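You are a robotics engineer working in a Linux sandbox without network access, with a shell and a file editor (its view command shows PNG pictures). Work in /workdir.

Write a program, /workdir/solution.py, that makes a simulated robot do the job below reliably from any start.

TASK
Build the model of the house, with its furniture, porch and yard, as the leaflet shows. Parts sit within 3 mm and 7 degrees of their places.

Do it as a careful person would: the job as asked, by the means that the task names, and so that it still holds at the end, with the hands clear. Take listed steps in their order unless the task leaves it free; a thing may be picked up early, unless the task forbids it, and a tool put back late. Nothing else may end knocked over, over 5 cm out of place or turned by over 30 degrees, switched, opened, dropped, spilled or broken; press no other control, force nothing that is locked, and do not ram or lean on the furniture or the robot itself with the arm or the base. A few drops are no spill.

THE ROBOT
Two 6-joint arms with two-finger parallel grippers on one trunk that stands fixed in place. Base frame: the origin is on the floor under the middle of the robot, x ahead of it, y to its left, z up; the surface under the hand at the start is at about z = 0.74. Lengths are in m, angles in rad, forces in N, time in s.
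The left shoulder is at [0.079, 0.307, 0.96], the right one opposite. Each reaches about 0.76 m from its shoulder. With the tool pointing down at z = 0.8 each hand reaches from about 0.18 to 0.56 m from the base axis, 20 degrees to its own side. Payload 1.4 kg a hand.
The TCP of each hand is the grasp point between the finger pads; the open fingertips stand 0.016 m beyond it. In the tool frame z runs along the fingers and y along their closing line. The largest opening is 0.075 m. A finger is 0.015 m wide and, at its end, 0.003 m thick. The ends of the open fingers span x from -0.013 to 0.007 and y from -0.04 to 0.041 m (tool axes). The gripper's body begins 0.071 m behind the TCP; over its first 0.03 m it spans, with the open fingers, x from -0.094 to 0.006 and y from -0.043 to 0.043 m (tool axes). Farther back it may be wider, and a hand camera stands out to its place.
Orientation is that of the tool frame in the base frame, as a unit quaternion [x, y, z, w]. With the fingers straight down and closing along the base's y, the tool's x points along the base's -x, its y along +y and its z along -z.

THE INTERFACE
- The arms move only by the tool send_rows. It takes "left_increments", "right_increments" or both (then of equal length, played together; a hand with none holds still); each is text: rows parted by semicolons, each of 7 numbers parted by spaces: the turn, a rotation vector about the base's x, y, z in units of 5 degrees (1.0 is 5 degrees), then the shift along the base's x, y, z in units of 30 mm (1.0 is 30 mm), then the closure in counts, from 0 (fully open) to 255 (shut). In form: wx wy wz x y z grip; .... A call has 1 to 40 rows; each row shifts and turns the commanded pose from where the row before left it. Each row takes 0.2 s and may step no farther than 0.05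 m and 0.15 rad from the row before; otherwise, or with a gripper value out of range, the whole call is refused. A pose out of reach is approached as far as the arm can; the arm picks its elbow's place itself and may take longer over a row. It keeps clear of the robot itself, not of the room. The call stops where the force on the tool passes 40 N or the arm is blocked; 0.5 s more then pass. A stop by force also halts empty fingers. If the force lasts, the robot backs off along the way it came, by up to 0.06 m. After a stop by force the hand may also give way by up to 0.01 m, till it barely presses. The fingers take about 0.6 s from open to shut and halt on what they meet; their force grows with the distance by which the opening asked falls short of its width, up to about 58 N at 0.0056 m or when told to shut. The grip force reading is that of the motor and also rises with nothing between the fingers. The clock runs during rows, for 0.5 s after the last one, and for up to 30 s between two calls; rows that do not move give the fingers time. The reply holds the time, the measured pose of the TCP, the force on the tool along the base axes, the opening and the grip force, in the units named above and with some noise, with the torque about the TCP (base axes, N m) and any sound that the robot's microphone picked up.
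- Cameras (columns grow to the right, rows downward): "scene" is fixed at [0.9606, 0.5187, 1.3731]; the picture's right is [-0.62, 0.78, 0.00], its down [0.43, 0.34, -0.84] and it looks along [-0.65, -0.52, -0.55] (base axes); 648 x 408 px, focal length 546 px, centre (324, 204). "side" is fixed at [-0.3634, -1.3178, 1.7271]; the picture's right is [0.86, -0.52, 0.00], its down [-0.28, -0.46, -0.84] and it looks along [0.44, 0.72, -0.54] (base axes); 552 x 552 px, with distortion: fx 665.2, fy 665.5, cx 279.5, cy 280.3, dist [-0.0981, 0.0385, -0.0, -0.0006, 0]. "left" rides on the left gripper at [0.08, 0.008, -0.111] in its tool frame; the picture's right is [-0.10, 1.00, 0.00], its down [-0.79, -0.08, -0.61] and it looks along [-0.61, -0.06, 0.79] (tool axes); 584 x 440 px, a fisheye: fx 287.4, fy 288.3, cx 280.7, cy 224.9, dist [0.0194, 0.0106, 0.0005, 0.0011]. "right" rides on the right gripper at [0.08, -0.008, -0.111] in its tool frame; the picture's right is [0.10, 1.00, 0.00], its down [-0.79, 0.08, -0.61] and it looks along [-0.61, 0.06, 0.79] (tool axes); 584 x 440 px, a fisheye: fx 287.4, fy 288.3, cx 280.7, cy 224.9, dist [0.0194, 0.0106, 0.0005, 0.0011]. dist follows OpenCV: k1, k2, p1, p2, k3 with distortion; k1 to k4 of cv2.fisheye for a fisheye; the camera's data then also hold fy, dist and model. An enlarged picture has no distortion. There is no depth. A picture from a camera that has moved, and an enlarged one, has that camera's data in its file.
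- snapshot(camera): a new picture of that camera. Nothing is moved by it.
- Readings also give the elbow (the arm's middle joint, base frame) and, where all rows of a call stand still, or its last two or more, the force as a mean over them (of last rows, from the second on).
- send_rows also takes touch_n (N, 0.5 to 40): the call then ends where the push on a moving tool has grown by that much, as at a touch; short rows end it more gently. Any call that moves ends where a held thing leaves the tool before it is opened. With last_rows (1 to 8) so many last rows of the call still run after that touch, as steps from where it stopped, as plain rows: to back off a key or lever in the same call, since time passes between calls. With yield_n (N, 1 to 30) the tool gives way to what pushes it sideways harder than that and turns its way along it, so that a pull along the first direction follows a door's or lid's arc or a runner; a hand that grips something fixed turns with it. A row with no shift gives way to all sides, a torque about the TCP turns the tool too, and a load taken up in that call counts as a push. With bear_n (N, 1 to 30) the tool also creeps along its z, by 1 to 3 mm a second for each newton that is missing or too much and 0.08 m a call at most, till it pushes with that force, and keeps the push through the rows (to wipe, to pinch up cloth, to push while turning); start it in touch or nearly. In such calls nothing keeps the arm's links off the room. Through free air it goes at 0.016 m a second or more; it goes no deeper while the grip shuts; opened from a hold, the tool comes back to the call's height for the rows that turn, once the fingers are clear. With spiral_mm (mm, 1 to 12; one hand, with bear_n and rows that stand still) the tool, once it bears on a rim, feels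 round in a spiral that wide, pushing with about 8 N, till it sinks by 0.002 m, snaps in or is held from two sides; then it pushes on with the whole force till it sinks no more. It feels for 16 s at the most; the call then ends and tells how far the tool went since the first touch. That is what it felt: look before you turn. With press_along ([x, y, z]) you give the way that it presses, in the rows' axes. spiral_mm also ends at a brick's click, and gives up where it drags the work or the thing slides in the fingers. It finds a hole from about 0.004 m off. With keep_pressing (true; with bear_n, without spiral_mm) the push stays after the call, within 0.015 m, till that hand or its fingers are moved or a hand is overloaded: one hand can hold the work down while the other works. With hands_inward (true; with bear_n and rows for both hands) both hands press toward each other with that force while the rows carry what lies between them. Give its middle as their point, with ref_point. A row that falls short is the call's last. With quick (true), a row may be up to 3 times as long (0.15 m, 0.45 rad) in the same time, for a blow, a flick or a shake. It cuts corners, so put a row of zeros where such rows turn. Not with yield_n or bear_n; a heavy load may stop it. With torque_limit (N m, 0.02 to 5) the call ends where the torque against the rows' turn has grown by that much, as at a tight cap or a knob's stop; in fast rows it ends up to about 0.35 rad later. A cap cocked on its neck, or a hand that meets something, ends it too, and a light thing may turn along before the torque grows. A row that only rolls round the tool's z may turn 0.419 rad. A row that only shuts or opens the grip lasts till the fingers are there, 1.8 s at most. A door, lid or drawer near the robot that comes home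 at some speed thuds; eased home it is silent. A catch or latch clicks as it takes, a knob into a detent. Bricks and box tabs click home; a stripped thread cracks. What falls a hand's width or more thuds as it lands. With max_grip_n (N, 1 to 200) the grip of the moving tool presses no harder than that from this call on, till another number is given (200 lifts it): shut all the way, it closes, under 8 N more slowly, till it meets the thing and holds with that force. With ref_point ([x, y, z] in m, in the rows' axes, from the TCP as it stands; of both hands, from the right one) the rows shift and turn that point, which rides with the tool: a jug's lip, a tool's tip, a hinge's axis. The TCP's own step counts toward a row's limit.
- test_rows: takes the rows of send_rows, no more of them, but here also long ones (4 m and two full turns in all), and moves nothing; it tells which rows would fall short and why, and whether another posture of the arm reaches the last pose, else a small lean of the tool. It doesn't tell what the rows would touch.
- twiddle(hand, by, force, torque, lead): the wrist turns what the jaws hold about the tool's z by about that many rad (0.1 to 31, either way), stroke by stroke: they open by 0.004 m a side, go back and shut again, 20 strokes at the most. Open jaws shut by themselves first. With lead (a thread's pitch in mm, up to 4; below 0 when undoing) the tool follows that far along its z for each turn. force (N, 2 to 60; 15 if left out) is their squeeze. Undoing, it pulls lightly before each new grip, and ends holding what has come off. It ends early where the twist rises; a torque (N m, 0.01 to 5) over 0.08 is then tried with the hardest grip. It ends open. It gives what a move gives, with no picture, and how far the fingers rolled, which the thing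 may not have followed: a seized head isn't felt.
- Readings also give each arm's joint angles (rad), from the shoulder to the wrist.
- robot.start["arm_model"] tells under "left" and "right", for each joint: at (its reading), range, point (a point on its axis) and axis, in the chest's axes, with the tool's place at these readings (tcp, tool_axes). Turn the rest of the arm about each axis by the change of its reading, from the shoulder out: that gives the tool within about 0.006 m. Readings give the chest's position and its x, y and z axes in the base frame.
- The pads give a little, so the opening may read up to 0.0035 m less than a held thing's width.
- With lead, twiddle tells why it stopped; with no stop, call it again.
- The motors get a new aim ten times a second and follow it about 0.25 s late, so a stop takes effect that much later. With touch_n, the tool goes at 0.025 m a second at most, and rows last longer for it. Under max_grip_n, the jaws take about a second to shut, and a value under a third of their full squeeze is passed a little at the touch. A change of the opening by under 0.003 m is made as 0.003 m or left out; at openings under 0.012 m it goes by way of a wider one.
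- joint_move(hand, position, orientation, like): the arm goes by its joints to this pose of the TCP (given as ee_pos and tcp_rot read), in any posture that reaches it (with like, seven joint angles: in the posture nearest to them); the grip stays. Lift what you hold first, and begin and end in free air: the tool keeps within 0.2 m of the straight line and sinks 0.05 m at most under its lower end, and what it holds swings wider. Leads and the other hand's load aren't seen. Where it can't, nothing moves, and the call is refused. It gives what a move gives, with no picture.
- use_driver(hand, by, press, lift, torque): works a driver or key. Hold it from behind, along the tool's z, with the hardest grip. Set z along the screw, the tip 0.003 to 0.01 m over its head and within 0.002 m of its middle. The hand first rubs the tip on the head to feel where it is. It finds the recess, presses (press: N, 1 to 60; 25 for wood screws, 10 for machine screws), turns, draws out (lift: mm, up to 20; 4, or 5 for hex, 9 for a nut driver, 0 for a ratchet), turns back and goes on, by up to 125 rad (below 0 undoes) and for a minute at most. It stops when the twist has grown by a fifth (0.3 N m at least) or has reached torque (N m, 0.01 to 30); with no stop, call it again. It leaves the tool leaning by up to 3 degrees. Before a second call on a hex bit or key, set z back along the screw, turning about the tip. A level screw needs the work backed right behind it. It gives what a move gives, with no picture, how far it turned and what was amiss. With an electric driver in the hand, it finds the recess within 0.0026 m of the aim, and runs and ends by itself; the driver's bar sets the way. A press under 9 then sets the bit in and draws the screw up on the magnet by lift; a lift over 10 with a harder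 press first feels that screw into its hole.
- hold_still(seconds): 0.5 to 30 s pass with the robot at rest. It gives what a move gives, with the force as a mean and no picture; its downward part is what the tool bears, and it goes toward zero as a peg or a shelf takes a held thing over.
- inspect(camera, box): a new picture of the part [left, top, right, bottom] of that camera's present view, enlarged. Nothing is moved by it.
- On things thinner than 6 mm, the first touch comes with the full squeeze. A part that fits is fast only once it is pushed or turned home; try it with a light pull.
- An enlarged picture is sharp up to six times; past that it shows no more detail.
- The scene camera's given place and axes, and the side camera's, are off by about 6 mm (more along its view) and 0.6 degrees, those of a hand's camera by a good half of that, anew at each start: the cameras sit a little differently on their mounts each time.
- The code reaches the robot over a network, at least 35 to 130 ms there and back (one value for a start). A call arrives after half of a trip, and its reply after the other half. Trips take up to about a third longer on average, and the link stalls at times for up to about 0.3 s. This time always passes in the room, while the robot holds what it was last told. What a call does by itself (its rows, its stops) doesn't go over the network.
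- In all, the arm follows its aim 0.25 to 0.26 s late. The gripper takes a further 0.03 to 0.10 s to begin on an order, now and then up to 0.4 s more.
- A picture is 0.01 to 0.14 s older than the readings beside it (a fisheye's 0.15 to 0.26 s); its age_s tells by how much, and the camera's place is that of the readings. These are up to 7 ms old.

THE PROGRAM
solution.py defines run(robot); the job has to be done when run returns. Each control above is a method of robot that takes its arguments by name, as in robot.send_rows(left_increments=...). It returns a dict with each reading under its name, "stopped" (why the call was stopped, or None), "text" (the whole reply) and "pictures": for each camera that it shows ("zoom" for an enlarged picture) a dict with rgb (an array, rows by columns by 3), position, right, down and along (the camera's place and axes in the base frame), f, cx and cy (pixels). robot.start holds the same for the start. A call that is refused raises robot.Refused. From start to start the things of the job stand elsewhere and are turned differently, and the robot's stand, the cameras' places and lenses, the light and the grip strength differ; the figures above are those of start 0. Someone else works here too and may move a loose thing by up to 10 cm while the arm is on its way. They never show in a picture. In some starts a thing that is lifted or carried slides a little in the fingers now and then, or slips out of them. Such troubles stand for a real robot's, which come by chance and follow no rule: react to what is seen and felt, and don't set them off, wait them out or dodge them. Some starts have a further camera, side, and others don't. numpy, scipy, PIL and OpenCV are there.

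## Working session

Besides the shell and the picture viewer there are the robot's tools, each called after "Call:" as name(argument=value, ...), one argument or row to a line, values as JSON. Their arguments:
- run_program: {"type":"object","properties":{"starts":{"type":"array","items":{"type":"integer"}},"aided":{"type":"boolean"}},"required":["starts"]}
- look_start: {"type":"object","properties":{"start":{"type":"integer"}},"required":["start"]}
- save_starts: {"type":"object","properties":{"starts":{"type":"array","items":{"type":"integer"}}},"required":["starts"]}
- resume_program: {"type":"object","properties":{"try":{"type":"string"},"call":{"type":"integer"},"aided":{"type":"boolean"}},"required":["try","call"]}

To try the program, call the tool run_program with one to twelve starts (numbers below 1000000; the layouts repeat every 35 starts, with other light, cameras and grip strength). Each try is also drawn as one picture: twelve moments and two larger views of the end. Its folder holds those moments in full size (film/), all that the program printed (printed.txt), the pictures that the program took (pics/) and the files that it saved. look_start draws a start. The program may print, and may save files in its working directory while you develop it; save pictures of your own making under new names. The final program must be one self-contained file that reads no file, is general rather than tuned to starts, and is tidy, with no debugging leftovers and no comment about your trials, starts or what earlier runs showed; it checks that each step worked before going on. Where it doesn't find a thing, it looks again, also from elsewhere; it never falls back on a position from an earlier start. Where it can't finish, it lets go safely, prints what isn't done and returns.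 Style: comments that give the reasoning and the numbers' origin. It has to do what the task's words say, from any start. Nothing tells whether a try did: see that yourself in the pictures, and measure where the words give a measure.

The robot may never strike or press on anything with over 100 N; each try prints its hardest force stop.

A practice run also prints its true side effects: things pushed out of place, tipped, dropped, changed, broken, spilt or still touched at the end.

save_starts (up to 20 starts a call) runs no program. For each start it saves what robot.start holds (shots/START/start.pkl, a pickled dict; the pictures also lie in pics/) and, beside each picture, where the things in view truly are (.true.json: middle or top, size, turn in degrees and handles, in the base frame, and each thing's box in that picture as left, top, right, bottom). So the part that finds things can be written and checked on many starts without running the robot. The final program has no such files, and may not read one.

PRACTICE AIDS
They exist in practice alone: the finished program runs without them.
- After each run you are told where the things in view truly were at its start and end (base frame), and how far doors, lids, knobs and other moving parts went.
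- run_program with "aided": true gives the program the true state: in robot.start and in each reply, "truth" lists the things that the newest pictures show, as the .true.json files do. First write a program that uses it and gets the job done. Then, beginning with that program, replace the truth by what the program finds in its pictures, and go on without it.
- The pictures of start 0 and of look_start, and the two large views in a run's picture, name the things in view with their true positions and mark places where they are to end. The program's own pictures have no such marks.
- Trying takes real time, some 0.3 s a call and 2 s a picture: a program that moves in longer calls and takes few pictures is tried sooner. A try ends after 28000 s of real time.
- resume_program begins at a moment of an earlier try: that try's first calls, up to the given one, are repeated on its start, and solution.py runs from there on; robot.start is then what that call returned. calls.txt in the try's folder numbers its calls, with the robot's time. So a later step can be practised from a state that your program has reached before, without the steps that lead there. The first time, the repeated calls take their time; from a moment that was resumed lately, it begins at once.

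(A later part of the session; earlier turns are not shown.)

```bash
cd /workdir/dev; cat g_eyes.py
```

```text
# ----------------------------------------------------------------------------------------------
# The scene: what is known of the room, and the looking that keeps it up to date. Its frame is
# the robot's, except that it is tied to the lawn base, to which the arms are calibrated.
# ----------------------------------------------------------------------------------------------

TOP = Body(Shape([box(3000, 3000, (700, TABLE_TOP / MM))]), np.eye(4))
MAT_TOP, LAWN_TOP = TABLE_TOP + MAT * MM, TABLE_TOP + (MAT + LAWN) * MM
# Until the kit has been looked over, the hands keep above all of it and short of the leaflet.
UNSEEN_KIT = Body(Shape([box(3000, 3000, (700, 865))]), np.eye(4))
UNSEEN_LEAFLET = Body(Shape([box((530, 900), 3000, (700, 1100))]), np.eye(4))
WORKSPACE = np.array([(0.16, -0.62), (0.7, 0.56)])  # the part of the table that the hands can reach
# How far things may be off when a picture is fitted: what lies flat, what is seated, what is loose.
FLAT, SEATED, LOOSE = spread((0.02, 0.02, 0.1), (0.3, 0.3, 0.05)), spread(0.3, 0.3), spread(1.5, 1.5)


def level(T, z):
    return at(T[0, 3] / MM, T[1, 3] / MM, z / MM, np.arctan2(T[1, 0], T[0, 0]) / DEG)


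class Scene:
    def __init__(self, robot):
        self.robot, self.lenses = robot, robot.start['pictures']
        self.arms = left, right = Arm(robot, 'left'), Arm(robot, 'right')
        left.other, right.other = right, left
        self.forget()

    def forget(self):
        """All parts exist from the start; things are those whose place is known."""
        for arm in self.arms:
            arm.forget()
        self.tray, self.base = Part(TRAY), Part(BASE)
        self.parts = [self.base] + [Part(kind) for kind, _, _ in STEPS]
        self.seats = [Seat(kind, T, next(part for part in self.parts if part.kind is under), GATES.get(kind)) for kind, under, T in STEPS]
        self.things, self.doubtful = [TOP], {}
        self.leaflet, self.unseen = UNSEEN_LEAFLET, [UNSEEN_KIT]

    @property
    def missing(self):
        return sorted((part for part in self.parts if part not in self.things), key=lambda part: -part.shape.radius)

    def sitter(self, seat):
        return next((part for part in self.things if part.parent is seat.parent and seat.holds(part)), None)

    def place(self, part, T):
        """Take note of where a part stands: in a seat, or loose."""
        if part is self.base and self.tray in self.things:
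            T = self.tray.T @ level(inv(self.tray.T) @ T, LAWN * MM)
        part.attach(None, T)
        part.attach(next((seat.parent for seat in self.seats if seat.parent in self.things and seat.holds(part)), None))
        self.doubtful.pop(part, None)
        if part not in self.things:
            self.things.append(part)

    def lose(self, part):
        """A part isn't where it was thought to be; what sits on it has gone with it."""
        part.attach(None)
        self.things = [thing for thing in self.things if part not in thing.lineage()]
        self.doubtful = {thing: shown for thing, shown in self.doubtful.items() if thing in self.things}

    def obstacles(self, *but):
        return [thing for thing in self.things if thing not in but] + [self.leaflet, *self.unseen]

    def own_bodies(self):
        """The robot as it stands at this moment."""
        return TRUNK + [Body(body.shape, body.local, body.parent) for arm in self.arms for body in (*arm.links, arm.hand)]

    def travel(self, arm, goal):
        """Go to these joint angles through free air; the other arm makes way if it has to."""
        other = arm.other
        ahead = np.linspace(arm.q, goal, 12)[1:]
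        if not other.parked and not other.load and arm.clearance(ahead, WIDEST, other.bodies(), arm.cargo).min() < MARGIN:
            self.park(other)
        for q in route(arm, goal, self.obstacles(arm.load) + other.bodies(), MARGIN):
            arm.follow([q])

    def park(self, arm):
        if not arm.parked:
            for q in route(arm, PARKED, self.obstacles(arm.load) + arm.other.bodies(), MARGIN):
                arm.follow([q])

    def face(self, arms, target, eyes, subject=None, others=(), bearing=CLEAR_VIEW):
        """Turn the camera of one of these arms to target, from another side than these eyes. That arm, or None.

        subject is a body that should show well. others are in the way besides the things.
        """
        choices = []
        for arm in arms:
            obstacles = self.obstacles(arm.load) + list(others) + (arm.other.bodies() if arm.other.load else [])
            q = viewpoints(arm, target, (0.24, 0.3, 0.37), obstacles, bearing)
            if len(q):
                cameras = arm.cameras(q)
                sight = unit(target - cameras[:, :3, 3])
                novelty = np.min([np.full(len(q), 1.2)] + [angle(sight, unit(target - eye[:3, 3])) + 0.3 * angle(cameras[:, :3, 0], eye[:3, 0])
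                                                           for eye in eyes], 0)
                # From 35 degrees off the vertical, tops and sides show about equally well.
                worth = (novelty - (angle(sight, -Z) - 35 * DEG) ** 2 - 0.1 * length((q - arm.q) * LEVERS)
                         - length(target - cameras[:, :3, 3]) - 2 * bool(arm.load))
                # The robot's platform must not stand between, nor close beside the line of sight.
                lines = target - sight[:, None] * np.linspace(0.03, 0.24, 8)[:, None]
                worth -= 3 * (gaps(lines, 0, TRUNK).min(1) < 0.015)
                best = np.argsort(-worth)
                best = best[np.unique(np.round(cameras[best, :3, 3] / 0.03), axis=0, return_index=True)[1]]
                choices += [(worth[i], arm, q[i], cameras[i, :3, 3]) for i in best]
        choices = sorted(choices, key=lambda choice: -choice[0])[:60]
        if subject:
            # What the last view tells least is how far along it, across the table, a thing is.
            blind = unit((target - eyes[-1][:3, 3]) * (1, 1, 0.2)) if eyes else Z
            screens = [thing for thing in self.things if getattr(thing, 'kind', None) is not subject.kind or not subject.near(thing)]
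            screens += TRUNK + [body for body in others if not isinstance(body, Keepout)]
            choices.sort(key=lambda choice: -0.5 * choice[0] - np.log(1 + telling(choice[3], subject, screens, blind)))
        for _, arm, q, _ in choices[:3]:
            try:
                self.travel(arm, q)
                return arm
            except NoWay:
                continue
        return None

    def pictures(self, arms, points=None, border=0.03):
        """New views from these hands, enlarged to the points and a border round them if that shows more."""
        replies = []
        for arm in arms:
            arm.update()
            frame = None if points is None else View(self.lenses[arm.name], arm.camera).frame(points, border)
            replies.append(self.robot.inspect(camera=arm.name, box=frame) if frame else self.robot.snapshot(camera=arm.name))
        return [View(*reply['pictures'].values(), arm.camera, self.own_bodies()) for arm, reply in zip(arms, replies)]

    def measure(self, views, reach, subject=None, doubt=FLAT, starts=1, keep=()):
        """Fit the hands' cameras, a subject and all else that shows to new views. Says whether the subject showed.

        The arms learn from it. Bystanders may give a little, but only those in keep stay so; if they
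        don't show where they should, they are noted as doubtful.
        """
        arms = [arm for arm in self.arms if any(view.camera is arm.camera for view in views)]
        bystanders = [thing for thing in self.things[1:] if thing is not subject]
        priors = {thing: (thing.local, FLAT if thing in (self.tray, self.base) else SEATED if thing.parent else LOOSE) for thing in bystanders}
        priors |= {arm.camera: arm.calibration.predict()[:2] for arm in arms}
        pairs = list(itertools.product(views, bystanders))
        for view in views:
            view.claim([], [])
        if subject:
            # First the cameras, so that it is known which edges are the bystanders'.
            prior, own = (subject.local, doubt), [(view, subject) for view in views]
            pairs = [(m.view, m.body) for m in fit(pairs, self.things, priors, max(reach, 3 * MM))[0]]
            for view in views:
                view.claim(bystanders, self.things)
            if starts > 1:
                best_fit(own, self.things, subject, scattered(*prior, starts), prior, reach)
                reach = 1.5 * MM
            pairs, priors[subject] = pairs + own, prior
        matches, covariances = fit(pairs, self.things, priors, reach)
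        shown = not subject or support(matches, subject) > SHOWN
        for thing in bystanders:
            own = [m for m in matches if m.body is thing]
            if sum(m.count for m in own) > 60 and support(own, thing) < thing.alarm and thing is not self.tray:
                self.doubtful[thing] = support(own, thing)
        for body, (local, _) in priors.items():
            if not shown or (body in bystanders and body not in (self.tray, self.base, *keep)):
                body.local = local
        for arm in arms if shown else ():
            arm.calibration.learn(arm.camera.local, covariances[arm.camera])
        return shown

    def look_over(self, places, views, part=None):
        """Add a view of each of these places to views; enlarged, if it is for the sake of a part."""
        for place in places:
            arm = self.face(self.arms, place, [view.camera.T for view in views[-3:]], part)
            if arm:
                views += self.pictures([arm], part.corners if part else None, 0.06)
                self.measure(views[-1:], 6 * MM)
        return views

    # ---- The first look round ----

    def search_base(self, view, seeds=None):
        """The base's score and pose as one view has it, with the camera up to some degrees off."""
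        search = Search([view], [TOP])
        if seeds is None:
            seeds = search.seeds(BASE, BASE.rests[:1], grid(BASE.shape, (0.2, -0.3), (0.6, 0.2)) + Z * MAT * MM)
        scatter = six((2, 2, 3), 8)
        return search.polish(BASE.shape, search.breed(BASE.shape, seeds, scatter, 8 * MM), np.diag(scatter ** 2), 6 * MM)

    def set_base(self, rough, overview):
        """The fixed camera knows its place better than a raw hand does: if it agrees, it sets the frame."""
        score, T = self.search_base(overview)
        agrees = score > FOUND and np.all(np.abs(difference(T, rough)) < six(12, 70))
        self.place(self.base, level(T if agrees else rough, LAWN_TOP))

    def calibrate(self, arm, overview):
        """Views of the base from all round, until five have taught the arm where it truly is."""
        eyes, good = [], []
        while len(good) < 5:
            known = self.base in self.things
            if len(eyes) > 11 or not self.face([arm], self.base.middle if known else np.array([0.37, -0.06, LAWN_TOP]), eyes):
                raise Trouble(f'the {arm.name} hand cannot see the lawn base')
            view, = self.pictures([arm])
            camera, doubt, _ = arm.calibration.predict()
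            eyes.append(camera)
            score, T = self.search_base(view, camera @ inv(scattered(camera, 2 * doubt, 2500)) @ self.base.T if good else None)
            if score > FOUND:
                if not known:
                    self.set_base(T, overview)
                view.camera.local = self.base.T @ inv(T) @ camera
                if self.measure([view], 2.5 * MM, self.base, FLAT / 100):
                    good.append(view)
        return good

    def measure_fingers(self, arm):
        """The camera's mount is off by up to a centimetre; its own fingers, narrow and wide, tell how."""
        given, eyes, results = arm.hand.local, [], []
        doubt = spread(0.4, (3, 3, 6))
        # The dark fingers show best against the lawn.
        while len(eyes) < 4 and self.face([arm], self.base.middle, eyes, bearing=BEHIND_FINGERS):
            eyes.append(arm.camera.T)
            camera, hand, pairs = Body(None, np.eye(4)), Body(None, given), []
            for opening in (0.014, WIDEST):
                arm.open(opening)
                fingers = Shape(finger_solids(arm.opening / MM, 7))
                view, = self.pictures([arm], apply(arm.hand.T, fingers.corners[fingers.corners[:, 2] > -0.03]), 0.015)
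                view.camera, view.blockers = camera, [Body(RAIL, np.eye(4), hand)]
                pairs.append((view, Body(fingers, np.eye(4), hand)))
            results.append((best_fit(pairs, [], hand, scattered(given, doubt, 24), (given, doubt), 5 * MM), hand.local))
            if results[-1][0] > 1.2 * SHOWN:
                break
        arm.hand.local = max(results + [(GONE, given)], key=lambda result: result[0])[1]

    def find_tray(self, views):
        """The mat lies lengthwise before the robot, under the base."""
        search = Search(views, self.things)
        x, y, yaw = (v.ravel() for v in np.meshgrid(np.arange(-90, 91, 9), np.arange(-120, 121, 9), np.arange(-15, 16, 1.5)))
        seeds = at(x + self.base.T[0, 3] / MM, y + self.base.T[1, 3] / MM, MAT_TOP / MM, yaw)
        scatter = six((0.01, 0.01, 0.8), (5, 5, 0.1))
        _, T = search.polish(LOADED_TRAY, search.breed(LOADED_TRAY, seeds, scatter, 6 * MM), np.diag(scatter ** 2), 4 * MM)
        # Its many parallel edges leave false fits a few millimetres beside the true one.
        beside = T @ at((0, 5, -5, 0, 0), (0, 0, 0, 5, -5))
        score, T = search.polish(LOADED_TRAY, beside, np.diag(scatter ** 2), 3 * MM)
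        if score < FOUND / 2:
            raise Trouble('the mat is not to be seen')
        self.tray.local, self.tray.shape = T, LOADED_TRAY
        self.things.append(self.tray)
        self.leaflet = Body(LEAFLET, np.eye(4), self.tray)

    def tour(self, views):
        """Views of both ends of the mat and of the table beyond them."""
        for side in (-1, 1):
            places = np.array([(-60, 250, 30), (110, 250, 30), (-60, 400, 0), (90, 400, 0), (200, 400, 0)]) * (1, side, 1) * MM
            self.look_over(apply(self.tray.T, places), views)
        return views

    def check_holders(self, views):
        """Tell which of the missing parts stand in the holders."""
        missing, search = self.missing, Search(views, self.things)
        worth = np.zeros((len(SLOTS), len(missing)))
        for row, (kinds, local) in zip(worth, SLOTS):
            for kind in kinds:
                part = Part(kind, local, self.tray)
                # The score knows the colours; the support has every window's edge.
                row[[kind is other.kind for other in missing]] = (search.score(kind.shape, part.T[None], 1.2 * MM)[0] + support(
                    [Matches(view, part, self.things, 1.5 * MM) for view in views], part))
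        for i, j in zip(*linear_sum_assignment(-worth)):
            if worth[i, j] > SHOWN + FOUND / 2:
                self.place(missing[j], self.tray.T @ SLOTS[i][1])

    def survey(self):
        picture = self.robot.snapshot(camera='scene')['pictures']['scene']
        overview, views = View(picture, Body(None, camera_pose(picture)), self.own_bodies()), []
        for arm in self.arms:
            self.park(arm.other)
            views += self.calibrate(arm, overview)
            self.measure_fingers(arm)
        # Both arms have learnt from the same base only if the first still finds it in its place.
        if not (self.face(self.arms[:1], self.base.middle, []) and self.measure(self.pictures(self.arms[:1]), 5 * MM, self.base)):
            raise Trouble('the lawn base was moved')
        self.find_tray(views)
        self.tour(views)
        # The first views were taken with the arms still poorly known; fit all of them once more, together.
        priors = {view.camera: (view.camera.local, spread(0.3, 2.5)) for view in views} | {self.tray: (self.tray.local, 25 * FLAT)}
        fit(list(itertools.product(views, (self.base, self.tray))), self.things, priors, 3 * MM)
        self.check_holders(views)
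        self.tray.shape = TRAY.shape
        self.find_missing(views, self.missing, WORKSPACE, MAT_TOP + 4 * MM)
        self.unseen = []

    # ---- Finding parts ----

    def confirm(self, part):
        """Two close looks at where a part is thought to be, to measure it afresh. Says whether it is there."""
        views = self.look_over([part.middle] * 2, [], part)
        score, T = Search(views, [thing for thing in self.things if thing is not part]).near(part.kind, part.T) if views else (0, None)
        if score > LIKELY:
            if part in self.doubtful and length(apply(T, part.shape.corners) - part.corners).max() < 2 * MM:
                part.alarm = min(part.alarm, self.doubtful[part] - 0.03)  # a false alarm: this part just shows poorly
            self.place(part, T)
            part.searches = 0
        else:
            self.lose(part)
        return score > LIKELY

    def find_missing(self, views, parts, area, highest=np.inf):
        """Search these views for some missing parts, between two corners of the table and no higher than this.

        Upright comes before lying, and the likeliest places first. Each find is to get a closer look.
        """
        search = Search(views, self.things)
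        for rests, some in itertools.product((slice(1), slice(1, None)), (slice(700), slice(700, 3500))):
            guesses = {}
            for part in [part for part in parts if part not in self.things]:
                places = grid(part.shape, *area)
                places = places[(search.ground(places) < highest) & (gaps(places + Z * 0.02, 0, [self.leaflet]) > 0)]
                places = search.likely(part.shape, places)[some]
                score, T = search.find(part.kind, part.kind.rests[rests], places) if len(places) else (0, None)
                if score > SURE:
                    self.place(part, T)
                    self.doubtful[part] = 1
                    search.add(part)
                elif score > FOUND:
                    guesses[score] = part, T
            for _, (part, T) in sorted(guesses.items(), reverse=True):
                if search.sound(part.shape, T[None])[0] > 0.5:
                    part.attach(None, T)
                    if self.confirm(part):
                        search.add(part)

    def seek(self):
        """Look for the missing parts: on what they sat on, round where they were last, then all over the table."""
        for arm in self.arms:
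            self.park(arm)
        # Not knowing where they are, the hands keep above all that they could stand on or carry.
        tops = [part.corners[:, 2].max() / MM for part in self.missing if part.placed and part.parent]
        self.unseen = [Body(Shape([box(3000, 3000, (700, max(tops + [UNSEEN_KIT.shape.high[2] / MM])))]), np.eye(4))]
        try:
            for part in self.missing:
                part.searches += 1
                if part.parent in self.things:
                    self.confirm(part)
                if part.placed and not part.parent and part not in self.things:
                    middle = np.r_[part.middle[:2], MAT_TOP].clip((*WORKSPACE[0], 0), (*WORKSPACE[1], 1))
                    # Things are moved by up to 10 cm, and bounce about as far.
                    views = self.look_over(middle + np.array([(1, 1, 0), (-1, -1, 0), (1, -1, 0), (-1, 1, 0)]) * 0.04, [])
                    self.find_missing(views, [part], middle[:2] + np.array([[-0.14], [0.14]]))
            if self.missing:
                views = self.tour(self.look_over(apply(self.tray.T, np.array([(0, -100, 0), (0, 100, 0)] * 2) * MM), []))
                self.find_missing(views, self.missing, WORKSPACE)
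        finally:
            self.unseen = []

    def inspect(self):
        """Look the house over from all round. Says whether all that shows of it sits well."""
        house = [part for part in self.parts if part in self.things and self.base in part.lineage()[1:]]
        views = self.look_over([np.mean([part.middle for part in house], 0)] * 5, [])
        for part in house:
            others = [thing for thing in self.things if thing is not part]
            if sum(len(view.edges_of(part, others)[0]) for view in views) > 40:
                score, T = Search(views, others).near(part.kind, part.T)
                if score < FOUND or not any(seat.holds(Part(part.kind, T)) for seat in self.seats if seat.parent is part.parent):
                    self.doubtful[part] = 1
        return not self.doubtful
```

```bash
cd /workdir/dev; cat h_build.py
```

```text
# ----------------------------------------------------------------------------------------------
# Handling: taking a part and putting it down, each watched and checked.
# ----------------------------------------------------------------------------------------------

GRIP = 35           # N
HOVER = 4 * MM      # a part is lined up this far above each gate
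ALIGNED = 1.2 * MM  # half of what the chamfers make up for; the way down adds about as much
SEATING = 2 * MM    # how far the command goes on below the seat: about 4 N on these soft joints


def in_hand(part, size):
    """How a part may sit in the fingers: the pads fix it but for a slide and a turn between them."""
    return spread(size * np.array([1.5, 6, 1.5]), size * np.array([2.5, 0.7, 2.5]), part.local[:3, 3] - Z * Kind.PINCH)


class Handler(Scene):
    def roomiest(self, arm, tools, openings, obstacles):
        """The first of these openings that leaves the fingers 3 mm of room at the tool poses, or else the last."""
        q = arm.joints(np.array(tools))
        openings = np.minimum(openings, WIDEST)
        return next((opening for opening in openings if arm.clearance(q, opening, obstacles).min() > 3 * MM), openings[-1])

    def retreat(self, arm):
        """Draw the open fingers off what they are round, the way that gets them clearest."""
        start, obstacles = arm.hand.T, self.obstacles() + (arm.other.bodies() if arm.other.load else [])
        along = start[:3, 2]
        shifts = np.array([unit(-along + aside) * distance for distance in (0.045, 0.03, 0.02)
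                           for aside in (0, 0.6 * Z, *np.outer((0.5, -0.5, 1.5, -1.5), start[:3, 0]))])
        q = arm.joints(shifted(start, shifts[:, None] * np.linspace(0.2, 1, 5)[:, None]))
        room = arm.clearance(q.reshape(-1, 6), arm.opening, obstacles).reshape(len(q), -1)
        worth = 3 * room.min(1) + room[:, -1].clip(None, 0.015) + 0.005 * (unit(shifts) @ -along) + slack(q).min(1).clip(None, 0)
        arm.glide(shifted(start, shifts[worth.argmax()]))

    def release(self, arm):
        """Open as wide as there is room, so that the fingers leave without brushing the part."""
        obstacles = [thing for thing in self.obstacles(arm.load) if thing not in (TOP, self.tray, self.base)]
        obstacles += arm.other.bodies() if arm.other.load else []
        arm.load = None
        arm.open(self.roomiest(arm, [arm.hand.T], arm.opening + MM + LEAVE_GAP * np.array([3, 2, 1.5, 1]), obstacles))
        self.retreat(arm)

    def take(self, arm, part, grasp, width):
        """Pick a part up, or take it from the other hand."""
        giver, planned = arm.other if arm.other.load is part else None, part.T
        arm.set_opening(width + TAKE_GAP)
        self.travel(arm, arm.joints(backed(planned @ grasp)))
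        # It may have been moved while the arm was on its way. One view tells its height and lean
        # poorly, so those are held to what is known.
        doubt = in_hand(part, 1) if giver else spread((0.8, 0.8, 2), (2, 2, 0.5), planned[:3, 3] - part.middle)
        if not self.measure(self.pictures(self.arms if giver else [arm], part.corners, 0.05), 4 * MM, part, doubt, 8):
            part.shunned.append(grasp)
            if not giver:
                self.doubtful[part] = 1
            raise Trouble(f'the {part.kind.name} does not show before the {arm.name} hand')
        if not giver and any(thing.near(part, 0.05) for thing in self.doubtful):
            raise Trouble(f'things are not as they were round the {part.kind.name}')
        goal = part.T @ grasp
        if np.isinf(rate(arm, goal[None, None], width + TAKE_GAP, self.obstacles(part), -0.04)):
            raise NoWay(f'the {part.kind.name} needs another grasp')
        arm.settle(backed(goal), 3 * MM, 1)
        arm.glide(backed(goal, 2 * MM))
        arm.settle(goal, 1.1 * MM)
        arm.shut(GRIP)
        # The pads give, so the opening reads a little short.
        if not -3.5 * MM < arm.opening - width < 2 * MM:
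            part.shunned.append(grasp)
            if not giver:
                self.doubtful[part] = 1
            arm.open(max(width + TAKE_GAP, arm.opening + LEAVE_GAP))
            self.retreat(arm)
            raise Trouble(f'the fingers missed the {part.kind.name}')
        # Shutting has squared the part to the pads and drawn it between them; it kept its place otherwise.
        slide = difference(inv(arm.hand.T) @ part.T, inv(grasp))[3:] * (1, 0, 1)
        arm.load, part.parent, part.local = part, arm.hand, shifted(inv(grasp), slide)
        if giver:
            self.release(giver)
        else:
            arm.glide(shifted(arm.hand.T, Z * (part.kind.depth + 12 * MM)))

    def watch(self, arm, watchers, seat, least=0):
        """Measure the held part against its seat, searching ever wider for it in the fingers."""
        part = arm.load
        views = self.pictures(watchers, np.vstack([part.corners, seat.corners[seat.shape.corners[:, 2] <= 0]]))
        for size, starts, reach in ((0.3, 1, 2), (1, 12, 4), (2.5, 40, 6))[least:]:
            if self.measure(views, reach * MM, part, in_hand(part, size), starts, [seat.parent]):
                return
        raise Trouble(f'the {part.kind.name} does not show in the {arm.name} hand')

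    def centred(self, seat, part):
        """The shift along its length that leaves a part the most room between its neighbours."""
        shifts = at(x=np.linspace(-1.2, 1.2, 13))
        neighbours = [thing for thing in self.things if thing.parent is seat.parent and thing is not part]
        room = gaps(apply(seat.above(seat.gates[0] - 20 * MM) @ shifts, part.shape.corners), 0, neighbours).min(1)
        return shifts[(room - 0.1 * np.abs(shifts[:, 0, 3])).argmax()] if len(seat.gates) > 1 else np.eye(4)

    def put(self, arm, seat, turn):
        """Lower the held part into a seat, watched by both hands' cameras, and let go."""
        part, kind = arm.load, seat.kind
        way = self.centred(seat, part) @ turn

        def tool(height):
            return seat.above(height) @ way @ inv(part.local)

        def height():
            return (part.corners - apply(seat.T @ way, part.shape.corners))[:, 2].max()

        # The house may be moved while the arm is on its way, so the part comes in above all of it if it can.
        near = seat.gates[0] + OVERHEAD
        skyline = max(thing.corners[:, 2].max() for thing in self.things if seat.lineage()[-1] in thing.lineage())
        tops = np.linspace(max(near, skyline - seat.T[2, 3] + kind.depth + 10 * MM), near, 5)
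        costs = rate(arm, np.array([[tool(top)] for top in tops]), arm.opening, self.obstacles(part), 0.05)
        top = tops[np.r_[np.isfinite(costs[:-1]), True].argmax()]
        self.travel(arm, arm.joints(tool(top)))
        swept = [body for h in (top, near, 0) for body in arm.bodies(arm.joints(tool(h)), arm.opening + LEAVE_GAP)]
        watchers = [arm] + [arm.other] * bool(self.face([arm.other], seat.middle, [arm.camera.T], seat, swept))
        self.watch(arm, watchers, seat, 1)
        if any(thing.near(seat, 0.05) for thing in self.doubtful):
            raise Trouble(f'things are not as they were round the place of the {kind.name}')
        if np.isinf(put_costs(arm, seat, (turn @ inv(part.local))[None], np.array([arm.opening + MM]),
                              self.obstacles(part), -0.04, kind.drop)[0, 0]):
            raise NoWay(f'the {kind.name} sits askew in the fingers')
        arm.settle(tool(top), 3 * MM, 1)
        for gate, below in zip(seat.gates, (*seat.gates[1:], None)):
            # Between close neighbours the way down is made in short steps, each put right.
            for h in np.linspace(height(), gate + HOVER, 2 if gate == seat.gates[0] else 4)[1:]:
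                arm.glide(tool(h))
                arm.settle(tool(h), ALIGNED, 1)
            for _ in range(3):
                self.watch(arm, watchers, seat)
                seen = arm.miss(tool(gate + HOVER))
                arm.settle(tool(gate + HOVER), ALIGNED)
                if seen < 3 * ALIGNED and arm.miss(tool(gate + HOVER)) < 1.3 * ALIGNED:
                    break
            arm.glide(tool(gate - 9 * MM if below else -SEATING))
            # On the rim it stays at the gate's height. Anything lower is friction: go on a little.
            for _ in range(2):
                if not below and 0.7 * MM < height() < max(gate - 2 * MM, HOVER):
                    arm.glide(shifted(arm.hand.T, -Z * min(height() + MM, 3.5 * MM)))
            self.watch(arm, watchers, seat)
            if height() > (gate - 3 * MM if below else kind.drop + 0.5 * MM):
                arm.glide(tool(near + 5 * MM))
                raise Trouble(f'the {kind.name} did not go in')
        self.place(part, part.T)
        self.release(arm)
        shown = self.measure(self.pictures(watchers, part.corners), 3 * MM, part, spread(3, 1.5), 6, [seat.parent])
        self.place(part, part.T)
        if not shown or not seat.holds(part):
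            self.doubtful[part] = 1
            raise Trouble(f'the {kind.name} does not sit well')


# ----------------------------------------------------------------------------------------------
# Building: one move at a time, each chosen from how things stand now.
# ----------------------------------------------------------------------------------------------

PATIENCE = 16  # troubles in a row, without a step gained, before the job is given up


class Builder(Handler):
    inspected = None  # how many steps were done when the house was last looked over

    @property
    def held(self):
        return next((arm.load for arm in self.arms if arm.load), None)

    @property
    def done(self):
        """The parts of the steps that are done, from the first on."""
        return list(itertools.takewhile(bool, map(self.sitter, self.seats)))

    def spots(self, part, shunned=()):
        """Places to set a part down upright: free holders that fit it, and level room that no seat needs."""
        kind, others = part.kind, self.obstacles(part)
        spots = [Seat(kind, T, self.tray) for kinds, T in SLOTS if kind in kinds]
        spots = [spot for spot in spots if gaps(spot.corners + Z * kind.depth, 0, [o for o in others if o is not self.tray]).min() > 3 * MM]
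        tops = [(self.base, 130, 100, 0), (self.tray, 175, 450, 0)]
        tops += [(floor, 66, 46, 11) for floor in self.done if floor.kind is FLOOR and floor is not part]
        for top, x, y, z in tops if kind.stands else ():
            local = at(RANDOM.uniform(-x, x, 2000), RANDOM.uniform(-y, y, 2000), z, RANDOM.uniform(0, 360, 2000)) @ kind.rests[0]
            local = local[(np.abs(apply(local, kind.shape.corners)[..., :2]) < (x * MM, y * MM)).all((1, 2))][:600]
            skin = apply(top.T @ local, kind.shape.skin(8 * MM))
            holes = [seat for seat in self.seats if seat.parent is top and seat.local[2, 3] < (z + 1) * MM]
            free = ((gaps(skin + Z * 3 * MM, 0, [top]).min(1) > 2.5 * MM) & (gaps(skin, 0, holes).min(1) > 0)
                    & (gaps(skin, 0, [o for o in others if o not in (top, TOP, self.tray)]).min(1) > 6 * MM))
            spots += [Seat(kind, T, top, (0,)) for T in local[free][:60]]
        spots = [spot for spot in spots if not any(spot.near(place, 0.07) for place in shunned)]
        # Both hands reach best straight ahead of the robot.
        return sorted(spots, key=lambda spot: length(spot.middle[:2] - (0.36, 0)) + 0.15 * RANDOM.random())

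    def above(self, body, lowest, highest):
        """The parts, other than those of finished steps, that a body would meet between these lifts."""
        swept = [Body(body.shape, shifted(body.T, Z * lift)) for lift in np.linspace(lowest, highest, 5)]
        return [part for part in self.parts[1:] if part in self.things and part not in (body, self.held, *self.done)
                and gaps(apply(part.T, part.shape.skin(4 * MM)), 0, swept).min() < -2.5 * MM]

    def uppermost(self, part):
        """The part itself if it can be lifted, or else the one that has to come off it first."""
        riders = [rider for rider in self.above(part, 6 * MM, 20 * MM) if rider.middle[2] > part.middle[2]]
        return self.uppermost(max(riders, key=lambda rider: rider.middle[2])) if riders else part

    def plan(self, part, seat):
        """The next move toward a seat; with less room to spare if there is no other way."""
        for spare in (0.05, 0, -0.03):
            with contextlib.suppress(NoWay):
                return next_move(self.arms, part, seat, lambda: self.spots(part), self.obstacles(part), spare)
        return None

    def plan_aside(self, part, shunned=()):
        """The next move that gets a part out of the way."""
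        for spot, spare in itertools.product(self.spots(part, shunned)[:25], (0.05, -0.03)):
            with contextlib.suppress(NoWay):
                return next_move(self.arms, part, spot, None, self.obstacles(part), spare)
        return None

    def perform(self, part, action, arm, *rest):
        if action == 'take':
            self.take(arm, part, *rest)
        elif action == 'put':
            self.put(arm, *rest)
        else:
            self.travel(arm, rest[0])
            self.take(rest[1], part, *rest[2:])

    def advance(self, seat):
        """One move toward filling a seat: with its part, or with what is in the way of that."""
        loose = [part for part in self.parts[1:] if part in self.things and part not in self.done]
        fitting = [part for part in loose if part.kind is seat.kind]
        fitting.sort(key=lambda part: (part is not self.held, any(self.sitter(other) is part for other in self.seats),
                                       length(part.middle - seat.middle)))
        blockers = [part for part in self.above(seat, 0, seat.gates[0] + OVERHEAD) if part is not fitting[0]]
        for part in [] if blockers else fitting:
            if self.held is part or not self.held and self.uppermost(part) is part:
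                move = self.plan(part, seat)
                if move:
                    return self.perform(part, *move)
        wanted = seat, fitting[0]
        neighbours = [part for part in loose if part not in fitting and any(part.near(place, place.shape.radius + 0.03) for place in wanted)]
        neighbours.sort(key=lambda part: min(length(part.middle - place.middle) for place in wanted))
        for part in [self.held] if self.held else map(self.uppermost, blockers + neighbours):
            move = self.plan_aside(part, [place for place in wanted if place is not part])
            if move:
                return self.perform(part, *move)
        if not self.held:
            self.doubtful[fitting[0]] = 1
        raise NoWay(f'no grasp brings the {seat.kind.name} to its place')

    def recover(self, arm):
        """After a stop: see whether the load is still there, and doubt all that the hand may have hit."""
        part, arm.load = arm.load, None
        arm.send([arm.aim], rest=3)
        if part and arm.opening > Arm.EMPTY:
            arm.load = part
        elif part:
            self.lose(part)
        tips = arm.hand.T[:3, 3]
        for thing in self.parts:
            if thing in self.things and thing is not self.held and gaps(tips[None], 0, [thing], 0.1)[0] < 0.04:
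                self.doubtful[thing] = 1

    def step(self):
        """Clear up a doubt, look for what is missing, or make a move. Says whether there is more to do."""
        count = len(self.done)
        seat = self.seats[count] if count < len(self.seats) else None
        doubtful = [part for part in self.doubtful if part is not self.held]
        # A part that a later step needs may yet turn up; only the present step's can't be done without.
        needed = self.base in self.missing or seat and all(part in self.missing or part in self.done for part in self.parts if part.kind is seat.kind)
        if doubtful:
            self.confirm(max(doubtful, key=lambda part: part.shape.radius))
        elif needed or any(part.searches < 2 for part in self.missing):
            self.seek()
            if self.missing:
                raise Trouble('not found: ' + ', '.join(part.kind.name for part in self.missing))
        elif self.inspected != count and not self.held and (not seat or seat.kind in (FLOOR, ROOF)):
            # What the floor and the roof cover can't be put right afterwards.
            self.inspected = count
            self.inspect()
        elif seat:
            self.advance(seat)
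        else:
            return False
        return True

    def build(self):
        troubles, best, stopped = 0, 0, None
        for _ in range(30 * len(self.seats)):
            try:
                if stopped:
                    self.recover(stopped)
                    stopped = None
                if not self.step():
                    return
            except Trouble as trouble:
                print(f'Step {len(self.done) + 1}: {trouble}.')
                troubles, stopped = troubles + 1, getattr(trouble, 'arm', None)
            if len(self.done) > best:
                troubles, best = 0, len(self.done)
                for arm in self.arms:
                    arm.wary = 0
            if troubles > PATIENCE:
                return

    def finish(self):
        """Set down what is still held, and take the hands away."""
        for _ in range(3):
            with contextlib.suppress(Trouble):
                move = self.held and self.plan_aside(self.held)
                if move:
                    self.perform(self.held, *move)
        for arm in self.arms:
            with contextlib.suppress(Trouble):
                if arm.load:
                    # With no place for it, it is lowered till it is just clear of what is under it.
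                    drops = np.arange(0, 0.3, 0.004)
                    q = arm.joints(shifted(arm.hand.T, -drops[:, None] * Z))
                    free = (slack(q) > 0) & (arm.clearance(q, arm.opening, self.obstacles(arm.load), arm.cargo) > 0)
                    arm.follow(q[:max(1, free.argmin())], 0.016)
                    self.release(arm)
                self.park(arm)


def run(robot):
    builder = Builder(robot)
    for _ in range(4):
        try:
            builder.survey()
        except Trouble as trouble:
            print(f'Looking round: {trouble}.')
            builder.finish()
            builder.forget()
        else:
            builder.build()
            break
    builder.finish()
    undone = [seat.kind.name for seat in builder.seats if not builder.sitter(seat)]
    print('Not in place: ' + ', '.join(undone) + '.' if undone else 'The house is built.')
```

```bash
cd /workdir/dev; cat z_log.py z_run.py n.py ntools.py mk lg; cat u2.py | head -40
```

```text
# ======================= dev only =======================
import pickle, time, io, traceback
np.set_printoptions(precision=2, suppress=True, linewidth=200)
def d6(d): return (d / six(1, 1)).round(1)
def p6(T): return '(%.1f %.1f %.1f yaw %.1f lean %.1f)' % (*(T[:3, 3] / MM), np.degrees(np.arctan2(T[1, 0], T[0, 0])), np.degrees(angle(T[:3, 2], Z)))
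def name_of(b): return getattr(getattr(b, 'kind', None), 'name', 'cam' if b.shape is None else 'body').replace(' ', '_')[:9]
SHARED = {n: v for n, v in globals().items() if isinstance(v, (Kind, Body, Shape))}
SHARED |= {n + '.shape': v.shape for n, v in SHARED.items() if isinstance(v, (Kind, Body))}
SHARED |= {'TRUNK%d' % i: b for i, b in enumerate(TRUNK)} | {'LINK%d' % i: b for i, b in enumerate(LINK_SHAPES)} | {'hand%d' % i: hand_shape(i) for i in range(77)}
SHARED_ID = {id(v): n for n, v in SHARED.items()}
class Packer(pickle.Pickler):
    def persistent_id(self, o):
        if isinstance(o, Recorder): return 'ROBOT'
        if isinstance(o, np.ndarray) and o.ndim == 3 and o.size > 100000: return ('pic', PICS[id(o)][0]) if id(o) in PICS else ('drop', 0)
        return SHARED_ID.get(id(o))
    def reducer_override(self, o):
        if type(o) in CLASSES.values(): return (object.__new__, (type(o),), {k: v for k, v in o.__dict__.items() if k not in ('image', 'claims')} | ({'claims': None, 'claimers': []} if isinstance(o, View) else {}))
        return NotImplemented
class Unpacker(pickle.Unpickler):
    folder, robot = '.', None
    def persistent_load(self, n):
        if n == 'ROBOT': return self.robot
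        if isinstance(n, tuple):
            if n[0] != 'pic': return None
            a = cv2.imread('%s/rec/%03d.png' % (self.folder, n[1]))[..., ::-1].copy(); return a
        return SHARED[n]
    def find_class(self, module, name):
        return CLASSES[name] if name in CLASSES else super().find_class(module, name)
CLASSES = {n: v for n, v in globals().items() if isinstance(v, type) and v.__module__ == Body.__module__ and n not in ('Packer', 'Unpacker')}
import sys, types, os
sys.modules['devclasses'] = types.ModuleType('devclasses')
for n, v in CLASSES.items(): v.__module__ = 'devclasses'; setattr(sys.modules['devclasses'], n, v)
PICS = {}
def dump(o, name):
    with open('rec/%s.pkl' % name, 'wb') as f: Packer(f).dump(o)
def load(folder, name, robot=None):
    u = Unpacker(open('%s/rec/%s.pkl' % (folder, name), 'rb')); u.folder, u.robot = folder, robot; return u.load()
class Recorder:
    def __init__(self, robot):
        os.makedirs('rec', exist_ok=True); self.robot, self.start, self.Refused, self.calls, self.moves, self.t = robot, robot.start, robot.Refused, 0, [], 0
        self.keep(robot.start)
    def keep(self, r):
        self.last = r
        for p in r.get('pictures', {}).values():
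            p['rgb'] = np.asarray(p['rgb']); PICS[id(p['rgb'])] = (len(PICS), p['rgb']); cv2.imwrite('rec/%03d.png' % (len(PICS) - 1), p['rgb'][..., ::-1])
    def __getattr__(self, name):
        def call(**k):
            r = getattr(self.robot, name)(**k); self.calls += 1; self.keep(r)
            self.moves.append((name, k, {a: b for a, b in r.items() if a != 'pictures'}))
            extra = [l for l in r['text'].split('\n') if any(w in l.lower() for w in ('sound', 'hear', 'thud', 'click'))]
            if r['stopped'] or extra: both('  !! call', self.calls, r['stopped'], extra)
            return r
        return call
def wrap(owner, name):
    def deco(f):
        old = owner[name] if isinstance(owner, dict) else getattr(owner, name)
        new = lambda *a, **k: f(old, *a, **k)
        owner.__setitem__(name, new) if isinstance(owner, dict) else setattr(owner, name, new)
    return deco
LAST = {}
SHORT = print
LOG = None
def print(*a, **k):
    if LOG: SHORT(*a, file=LOG, flush=True)
    else: SHORT(*a)
def both(*a): SHORT(*a); LOG and print(*a)
@wrap(globals(), 'fit')
def _(old, pairs, others, priors, reach):
    pairs = list(pairs); bodies = dict.fromkeys(b for v, b in pairs); m, c = old(pairs, others, priors, reach)
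    LAST.update(m=m, c=c, d={b: difference(b.local, T) for b, (T, _) in priors.items()}, s={b: support(m, b) for b in bodies}, k={b: sum(x.count for x in m if x.body is b) for b in bodies}); return m, c
def calls(self): return getattr(self.robot, 'calls', 0)
@wrap(Scene, 'measure')
def _(old, self, views, reach, subject=None, *a):
    n = [PICS.get(id(v.rgb), (-1,))[0] for v in views]; t = time.time(); before = set(self.doubtful)
    LAST['n'] = LAST.get('n', 0) + 1
    if LOG: dump((self, (views, reach, subject, *a)), 'm%03d' % LAST['n'])
    ok = old(self, views, reach, subject, *a)
    print('  m%d c%d p%s %s %.1fs' % (LAST['n'], calls(self), n, 'ok' if ok else 'FAILED', time.time() - t), *('%s %.2f/%d' % (name_of(b), s, LAST['k'][b]) for b, s in LAST['s'].items() if b is subject or (b is self.base and s) or (LAST['k'][b] > 60 and s < .48)),
          '|', *('%s%s' % (name_of(b), d6(d)) for b, d in LAST['d'].items() if b is subject or b.shape is None), *(['DOUBT'] + [name_of(b) for b in set(self.doubtful) - before] if set(self.doubtful) - before else []))
    return ok
@wrap(Scene, 'search_base')
def _(old, self, view, seeds=None):
    s, T = old(self, view, seeds); print('  base search %.2f' % s, p6(T)); return s, T
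@wrap(Scene, 'measure_fingers')
def _(old, self, arm):
    before = arm.hand.local; old(self, arm); print('  fingers', arm.name, np.array(list(LAST['s'].values())), d6(difference(inv(arm.hand.local), inv(before))))
@wrap(Scene, 'find_tray')
def _(old, self, views):
    old(self, views); print('  tray', p6(self.tray.T))
@wrap(Scene, 'find_missing')
def _(old, self, *a):
    if LOG: LAST['f'] = LAST.get('f', 0) + 1; dump((self, a), 'find%d' % LAST['f'])
    print(' find_missing', LAST.get('f'), *map(name_of, self.missing)); old(self, *a); print(' still missing', *map(name_of, self.missing))
@wrap(Search, 'find')
def _(old, self, kind, rests, places):
    t = time.time(); s, T = old(self, kind, rests, places); print('  find', kind.name, len(rests), len(places), '%.2f' % s, p6(T), '%.1fs' % (time.time() - t)); return s, T
@wrap(Search, 'near')
def _(old, self, kind, T0):
    t = time.time(); s, T = old(self, kind, T0); print('  near', kind.name, '%.2f' % s, p6(T), d6(difference(T, T0)), '%.1fs' % (time.time() - t)); return s, T
@wrap(Scene, 'confirm')
def _(old, self, part):
    print(' confirm', name_of(part), p6(part.T)); LAST['confirms'] = LAST.get('confirms', 0) + 1; return old(self, part)
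def err(arm, goal): return d6(difference(arm.hand.T @ pose(p=Z * .009), goal @ pose(p=Z * .009)))
@wrap(Arm, 'glide')
def _(old, self, goal, *a):
    d = length(goal[:3, 3] - self.hand.T[:3, 3]) / MM; old(self, goal, *a); print('   %s c%d %.0f' % ('fix' if a else 'glide', calls(self), d), err(self, goal), 'lead', ((self.aim - self.q) * 1e3).round().astype(int), 'F', np.round(self.robot.last[self.name + '_ft_force']).astype(int))
@wrap(Arm, 'send')
def _(old, self, aims, *a, **k):
    old(self, aims, *a, **k); LAST.setdefault('sends', []).append((self.name, np.array(aims), self.q, self.trend, bool(self.load), calls(self)))
@wrap(Arm, 'shut')
def _(old, self, force):
    T = self.hand.T; old(self, force); print('   shut %.1f' % (self.opening / MM), self.robot.last[self.name + '_grip_force'], err(self, T))
@wrap(Scene, 'travel')
def _(old, self, arm, goal):
    n, t = calls(self), time.time(); old(self, arm, goal); print('   travel', arm.name, calls(self) - n, '%.1fs' % (time.time() - t), err(arm, arm.tool(goal)))
@wrap(Handler, 'take')
def _(old, self, arm, part, grasp, width):
    print(' TAKE c%d' % calls(self), arm.name, name_of(part), p6(part.T), 'width %.1f lean %.0f' % (width / MM, angle((part.T @ grasp)[:3, 2], -Z) / DEG), (apply(grasp, Z * .009) / MM).round()); old(self, arm, part, grasp, width)
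@wrap(Handler, 'put')
def _(old, self, arm, seat, turn):
    part = arm.load; print(' PUT c%d' % calls(self), arm.name, name_of(part), 'seat' if seat in self.seats else 'SPOT', p6(seat.T), 'lean %.0f' % (angle((seat.T @ turn @ inv(part.local))[:3, 2], -Z) / DEG)); LAST['seat'] = seat, turn, part
    try: old(self, arm, seat, turn)
    finally: LAST['seat'] = None
    print('  result', d6(difference(inv(seat.T) @ part.T, turn)), 'misfit %.1f %.1f' % tuple(np.divide(seat.misfit(part), (MM, DEG))))
@wrap(Scene, 'measure')
def _(old, self, *a):
    ok = old(self, *a)
    if LAST.get('seat'): seat, turn, part = LAST['seat']; print('     rel', d6(difference(inv(seat.T) @ part.T, turn)))
    return ok
@wrap(Builder, 'step')
def _(old, self):
    if LOG: dump(self, 's%04d' % calls(self))
    print('STEP c%d t%.0f' % (calls(self), time.time() - LAST.get('t0', 0)))
    if LAST.get('until') and LAST['until'](self): return False
    try: return old(self)
    except Trouble as e: both('TROUBLE c%d step %d' % (calls(self), len(self.done) + 1), e); raise
RESUME = None
UNTIL = 20
real_run = run
def run(robot):
    global LOG
    robot = Recorder(robot); LAST['t0'] = time.time(); LOG = open('log.txt', 'w')
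    LAST['until'] = lambda b: UNTIL < 20 and len(b.done) >= UNTIL
    made = []
    init = Scene.__init__; Scene.__init__ = lambda self, r: (init(self, r), made.append(self))[0]
    try:
        if RESUME:
            b = load(RESUME[0], 's%04d' % RESUME[1], robot); robot.calls = RESUME[1]; made.append(b); b.build(); b.finish()
        else:
            real_run(robot)
    except Exception: both(traceback.format_exc())
    b = made[0]
    both('seated', sum(bool(b.sitter(s)) for s in b.seats), 'worst', np.max([np.divide(s.misfit(b.sitter(s)), (MM, DEG)) for s in b.seats if b.sitter(s)] + [(0, 0)], 0).round(1), 'confirms', LAST.get('confirms', 0))
    dump(b, 'end')
    pickle.dump((robot.moves, LAST.get('sends')), open('rec/moves.pkl', 'wb')); both('time %.0f calls %d' % (time.time() - LAST['t0'], robot.calls))
import os
for f in ['a_geom','b_parts','c_arm','d_fit','e_find','f_plan','g_eyes','h_build','z_log','ntools']:
    if os.path.exists('/workdir/dev/'+f+'.py'): exec(compile(open('/workdir/dev/'+f+'.py').read(),f+'.py','exec'))
import pickle,json,glob,sys,time
np.set_printoptions(precision=3,suppress=True,linewidth=170)
def draw(view,bodies,others=None,scale=2,crop=None,col=(255,0,255),sp=3,gain=1):
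    im=cv2.resize(view.rgb,None,fx=scale,fy=scale,interpolation=cv2.INTER_CUBIC if scale>=1 else cv2.INTER_AREA)
    if gain!=1: im=(255*(im/255.)**(1/gain)).astype(np.uint8)
    for b in bodies:
        P,_=view.edges_of(b,bodies if others is None else others,sp)
        if len(P):
            for u in (view.project(apply(b.T,P))+.5)*scale-.5: cv2.circle(im,tuple(np.round(u*16).astype(int)),11,col,-1,cv2.LINE_AA,4)
    if crop is not None: im=im[max(0,int(crop[1]*scale)):int(crop[3]*scale),max(0,int(crop[0]*scale)):int(crop[2]*scale)]
    return im
def show(ims,cols=3,name='a'):
    h=max(i.shape[0] for i in ims); w=max(i.shape[1] for i in ims); rows=-(-len(ims)//cols)
    o=np.zeros((h*rows,w*min(cols,len(ims)),3),np.uint8)
    for k,i in enumerate(ims): o[k//cols*h:k//cols*h+i.shape[0],k%cols*w:k%cols*w+i.shape[1]]=i
    cv2.imwrite(f'/workdir/v/{name}.png',o[...,::-1])
def label(im,t):
    im=np.ascontiguousarray(im); cv2.putText(im,str(t),(3,14),0,.45,(0,0,0),3); cv2.putText(im,str(t),(3,14),0,.45,(255,255,0),1); return im
def d6(d): return (d/six(1,1)).round(2)
def p6(T): return '(%.1f %.1f %.1f yaw %.1f lean %.1f)'%(*(T[:3,3]/MM),np.degrees(np.arctan2(T[1,0],T[0,0])),np.degrees(angle(T[:3,2],Z)))
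def truth(s):
    D={}
    for f in glob.glob(f'/workdir/shots/{s%35}/pics/*.true.json'):
        for t in json.load(open(f))['things']: D[(t['name'],tuple(t['centre']))]=t
    return list(D.values())
def start(s): return pickle.load(open(f'/workdir/shots/{s}/start.pkl','rb'))
def ortho(view,T,ur,vr,S=6,grid=10,gain=1.0):
    u=np.arange(ur[0],ur[1],1/S); v=np.arange(vr[1],vr[0],-1/S); U,V=np.meshgrid(u,v)
    px=view.project(apply(T,np.stack([U,V,0*U],-1)*MM)).astype(np.float32)
    im=cv2.remap(view.rgb,px,None,cv2.INTER_CUBIC); im=(255*(im/255.)**(1/gain)).astype(np.uint8); o=im.copy()
    for a in range(-600,600,grid):
        if ur[0]<=a<ur[1]: x=int(round((a-ur[0])*S)); cv2.line(o,(x,0),(x,o.shape[0]),(0,255,255),1); cv2.putText(im,str(a),(x+2,12),0,.4,(255,255,0),1); cv2.putText(o,str(a),(x+2,12),0,.4,(255,255,0),1)
        if vr[0]<a<=vr[1]: y=int(round((vr[1]-a)*S)); cv2.line(o,(0,y),(o.shape[1],y),(0,255,255),1); cv2.putText(im,str(a),(2,y-2),0,.4,(255,255,0),1); cv2.putText(o,str(a),(2,y-2),0,.4,(255,255,0),1)
    return cv2.addWeighted(im,.7,o,.3,0)
def frame(u,v,o=(0,0,0)): return pose(np.c_[u,v,np.cross(u,v)],np.array(o)*MM)
KINDS=list(dict.fromkeys(s[0] for s in STEPS))
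def use(f): exec(compile(open('/workdir/dev/'+f).read().rsplit("\nif __name__",1)[0],f,'exec'),globals())
def faces(matches,shape,blur=.7*MM,minw=8):
    """least squares outward shift of each plane of shape"""
    n=len(shape.planes); H=np.eye(n)/(2*MM)**2; g=np.zeros(n); W=np.zeros(n)
    for m in matches:
        if m.body.shape is not shape: continue
        r,w,world,normal=m.terms(blur); on=np.abs(m.points@shape.planes[:,:3].T+shape.planes[:,3])<.02*MM
        own=np.maximum.reduceat(m.points@shape.planes[:,:3].T+shape.planes[:,3],shape.first,axis=1)<.02*MM
        on&=np.repeat(own,np.diff(np.r_[shape.first,n]),axis=1)
        J=on*(normal@m.body.T[:3,:3]@shape.planes[:,:3].T); ww=4*w*min(1,60/m.count)
        H+=J.T@(J*ww[:,None]); g+=J.T@(r*ww); W+=(on*w[:,None]).sum(0)
    d=-np.linalg.solve(H,g); sd=np.sqrt(np.diag(np.linalg.inv(H)))
    for k,f in enumerate(shape.first):
        out=[]
        for i in range(f,f+len(shape.solids[k].planes)):
            p=shape.planes[i]; a=np.abs(p[:3]).argmax()
            if W[i]>minw and sd[i]<.5*MM: out.append(('%s%s %.1f>%.1f'%('+' if p[a]>0 else '-','xyz'[a],-p[3]*p[a]/MM,(-p[3]+d[i])*p[a]/MM)) if abs(p[a])>.999 else '%s%+.1f'%(p[:3].round(1),d[i]/MM))
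        print('   solid',k,*sorted(out,key=lambda s:s[1::-1]),sep='  ')
#!/bin/sh
cd /workdir/dev; cat a_geom.py b_parts.py c_arm.py d_fit.py e_find.py f_plan.py g_eyes.py $(ls h_build.py 2>/dev/null) z_log.py ${1:-z_run.py} > ../solution.py; python3 -m pyflakes ../solution.py 2>/dev/null; python3 -c "exec(compile(open('../solution.py').read(),'s','exec'),{'__name__':'sol'})"
#!/bin/sh
# lg run from to : log between calls
python3 - "$@" <<'E'
import sys,re,glob
f=glob.glob('/workdir/runs/%s*/log.txt'%sys.argv[1])[0]; a,b=int(sys.argv[2]),int(sys.argv[3]); c=0
for l in open(f):
    m=re.search(r'\bc(\d+)\b',l)
    if m: c=int(m.group(1))
    if a<=c<=b and not l.startswith('Step') and (len(sys.argv)<5 or re.search(sys.argv[4],l)): print(re.sub(r'\[ ','[',re.sub(r'(?<=\S) +',' ',l.rstrip())).replace('. ',' ').replace('.]',']').replace('-0 ','0 ')[:200])
E
if 'MM' not in globals(): exec(open('n.py').read())
NAMES={'lawn base':BASE,'doorway':DOOR_WALL,'long brick':LONG_BRICK,'short brick':SHORT_BRICK,'long blue':LONG_BLUE,'short blue':SHORT_BLUE,'dining':TABLE,'sofa':SOFA,'bed':BED,'column':COLUMN,'porch roof':PORCH,'tree':TREE}
def true_tray(s):
    d=[t for t in truth(s) if 'doorway' in t['name']][0]
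    return at(*(np.array(d['centre'][:2])*1000),761,d['yaw']+180)@inv(at(-85,250,12,90))
def true_bodies(s):
    out=[]; tr=true_tray(s)
    for t in truth(s):
        k=[v for n,v in NAMES.items() if n in t['name']][0]
        T=at(0,0,0,t['yaw']); T[:3,3]=np.array(t['centre'])-T[:3,:3]@k.shape.middle
        b=Body(k.shape,T); b.kind=k; b.tilt=t['tilt']; out.append(b)
    for k,T in ((TRAY,np.eye(4)),(FLOOR,at(-95,-250,7.5,-90)),(ROOF,at(90,-255,7.5,-90)),(SIGN,SLOTS[8][1])):
        b=Body(k.shape,tr@T); b.kind=k; b.tilt=0; out.append(b)
    return out
if __name__=='__main__':
  import collections
  C=collections.defaultdict(list); ims=[]
  for s in range(35):
    B=true_bodies(s); st=start(s)
    for c in ('scene','side'):
        p=st['pictures'][c]; cam=Body(None,camera_pose(p)); v=View(p,cam)
        L=[b for b in B if b.kind in (TRAY,BASE,ROOF,FLOOR)]
        m,cv=fit([v],L,B,{cam:(cam.T,spread(.6,8))},25*MM)
        cols=collections.defaultdict(list)
        for b in B:
            if b.tilt: continue
            eye=apply(inv(b.T),v.eye); tg=b.shape.low+RANDOM.random((600,3))*(b.shape.high-b.shape.low); r=unit(tg-eye); t=b.shape.cast(eye,r); P=(eye+r*t[:,None])[np.isfinite(t)]
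            ok=v.shows(apply(b.T,P),[o for o in B if o is not b]); P=P[ok]
            if len(P):
                for n,col in zip(b.shape.colours(P),v.sample(v.project(apply(b.T,P))[:,None])[:,0]): cols[(b.kind.name if n in('grey','white') else '',n)].append(col)
        w=np.median(cols[('mat','grey')],0); C[(c,'MAT')].append(w)
        for k,a in cols.items():
            if k[1] and len(a)>20: C[(c,*k)].append(np.median(a,0)/w*100)
        if s in (3,8) : ims.append(draw(v,B,scale=1.2,sp=4))
  for k in sorted(C,key=lambda k:k[1:]):
    a=np.array(C[k]); l=np.log(a+5); f=np.c_[l[:,0]-l[:,1],l[:,2]-l[:,1],l.mean(1)]
    print(k,len(a),np.median(a,0).round(),f.std(0).round(2))
  show(ims,2)
```

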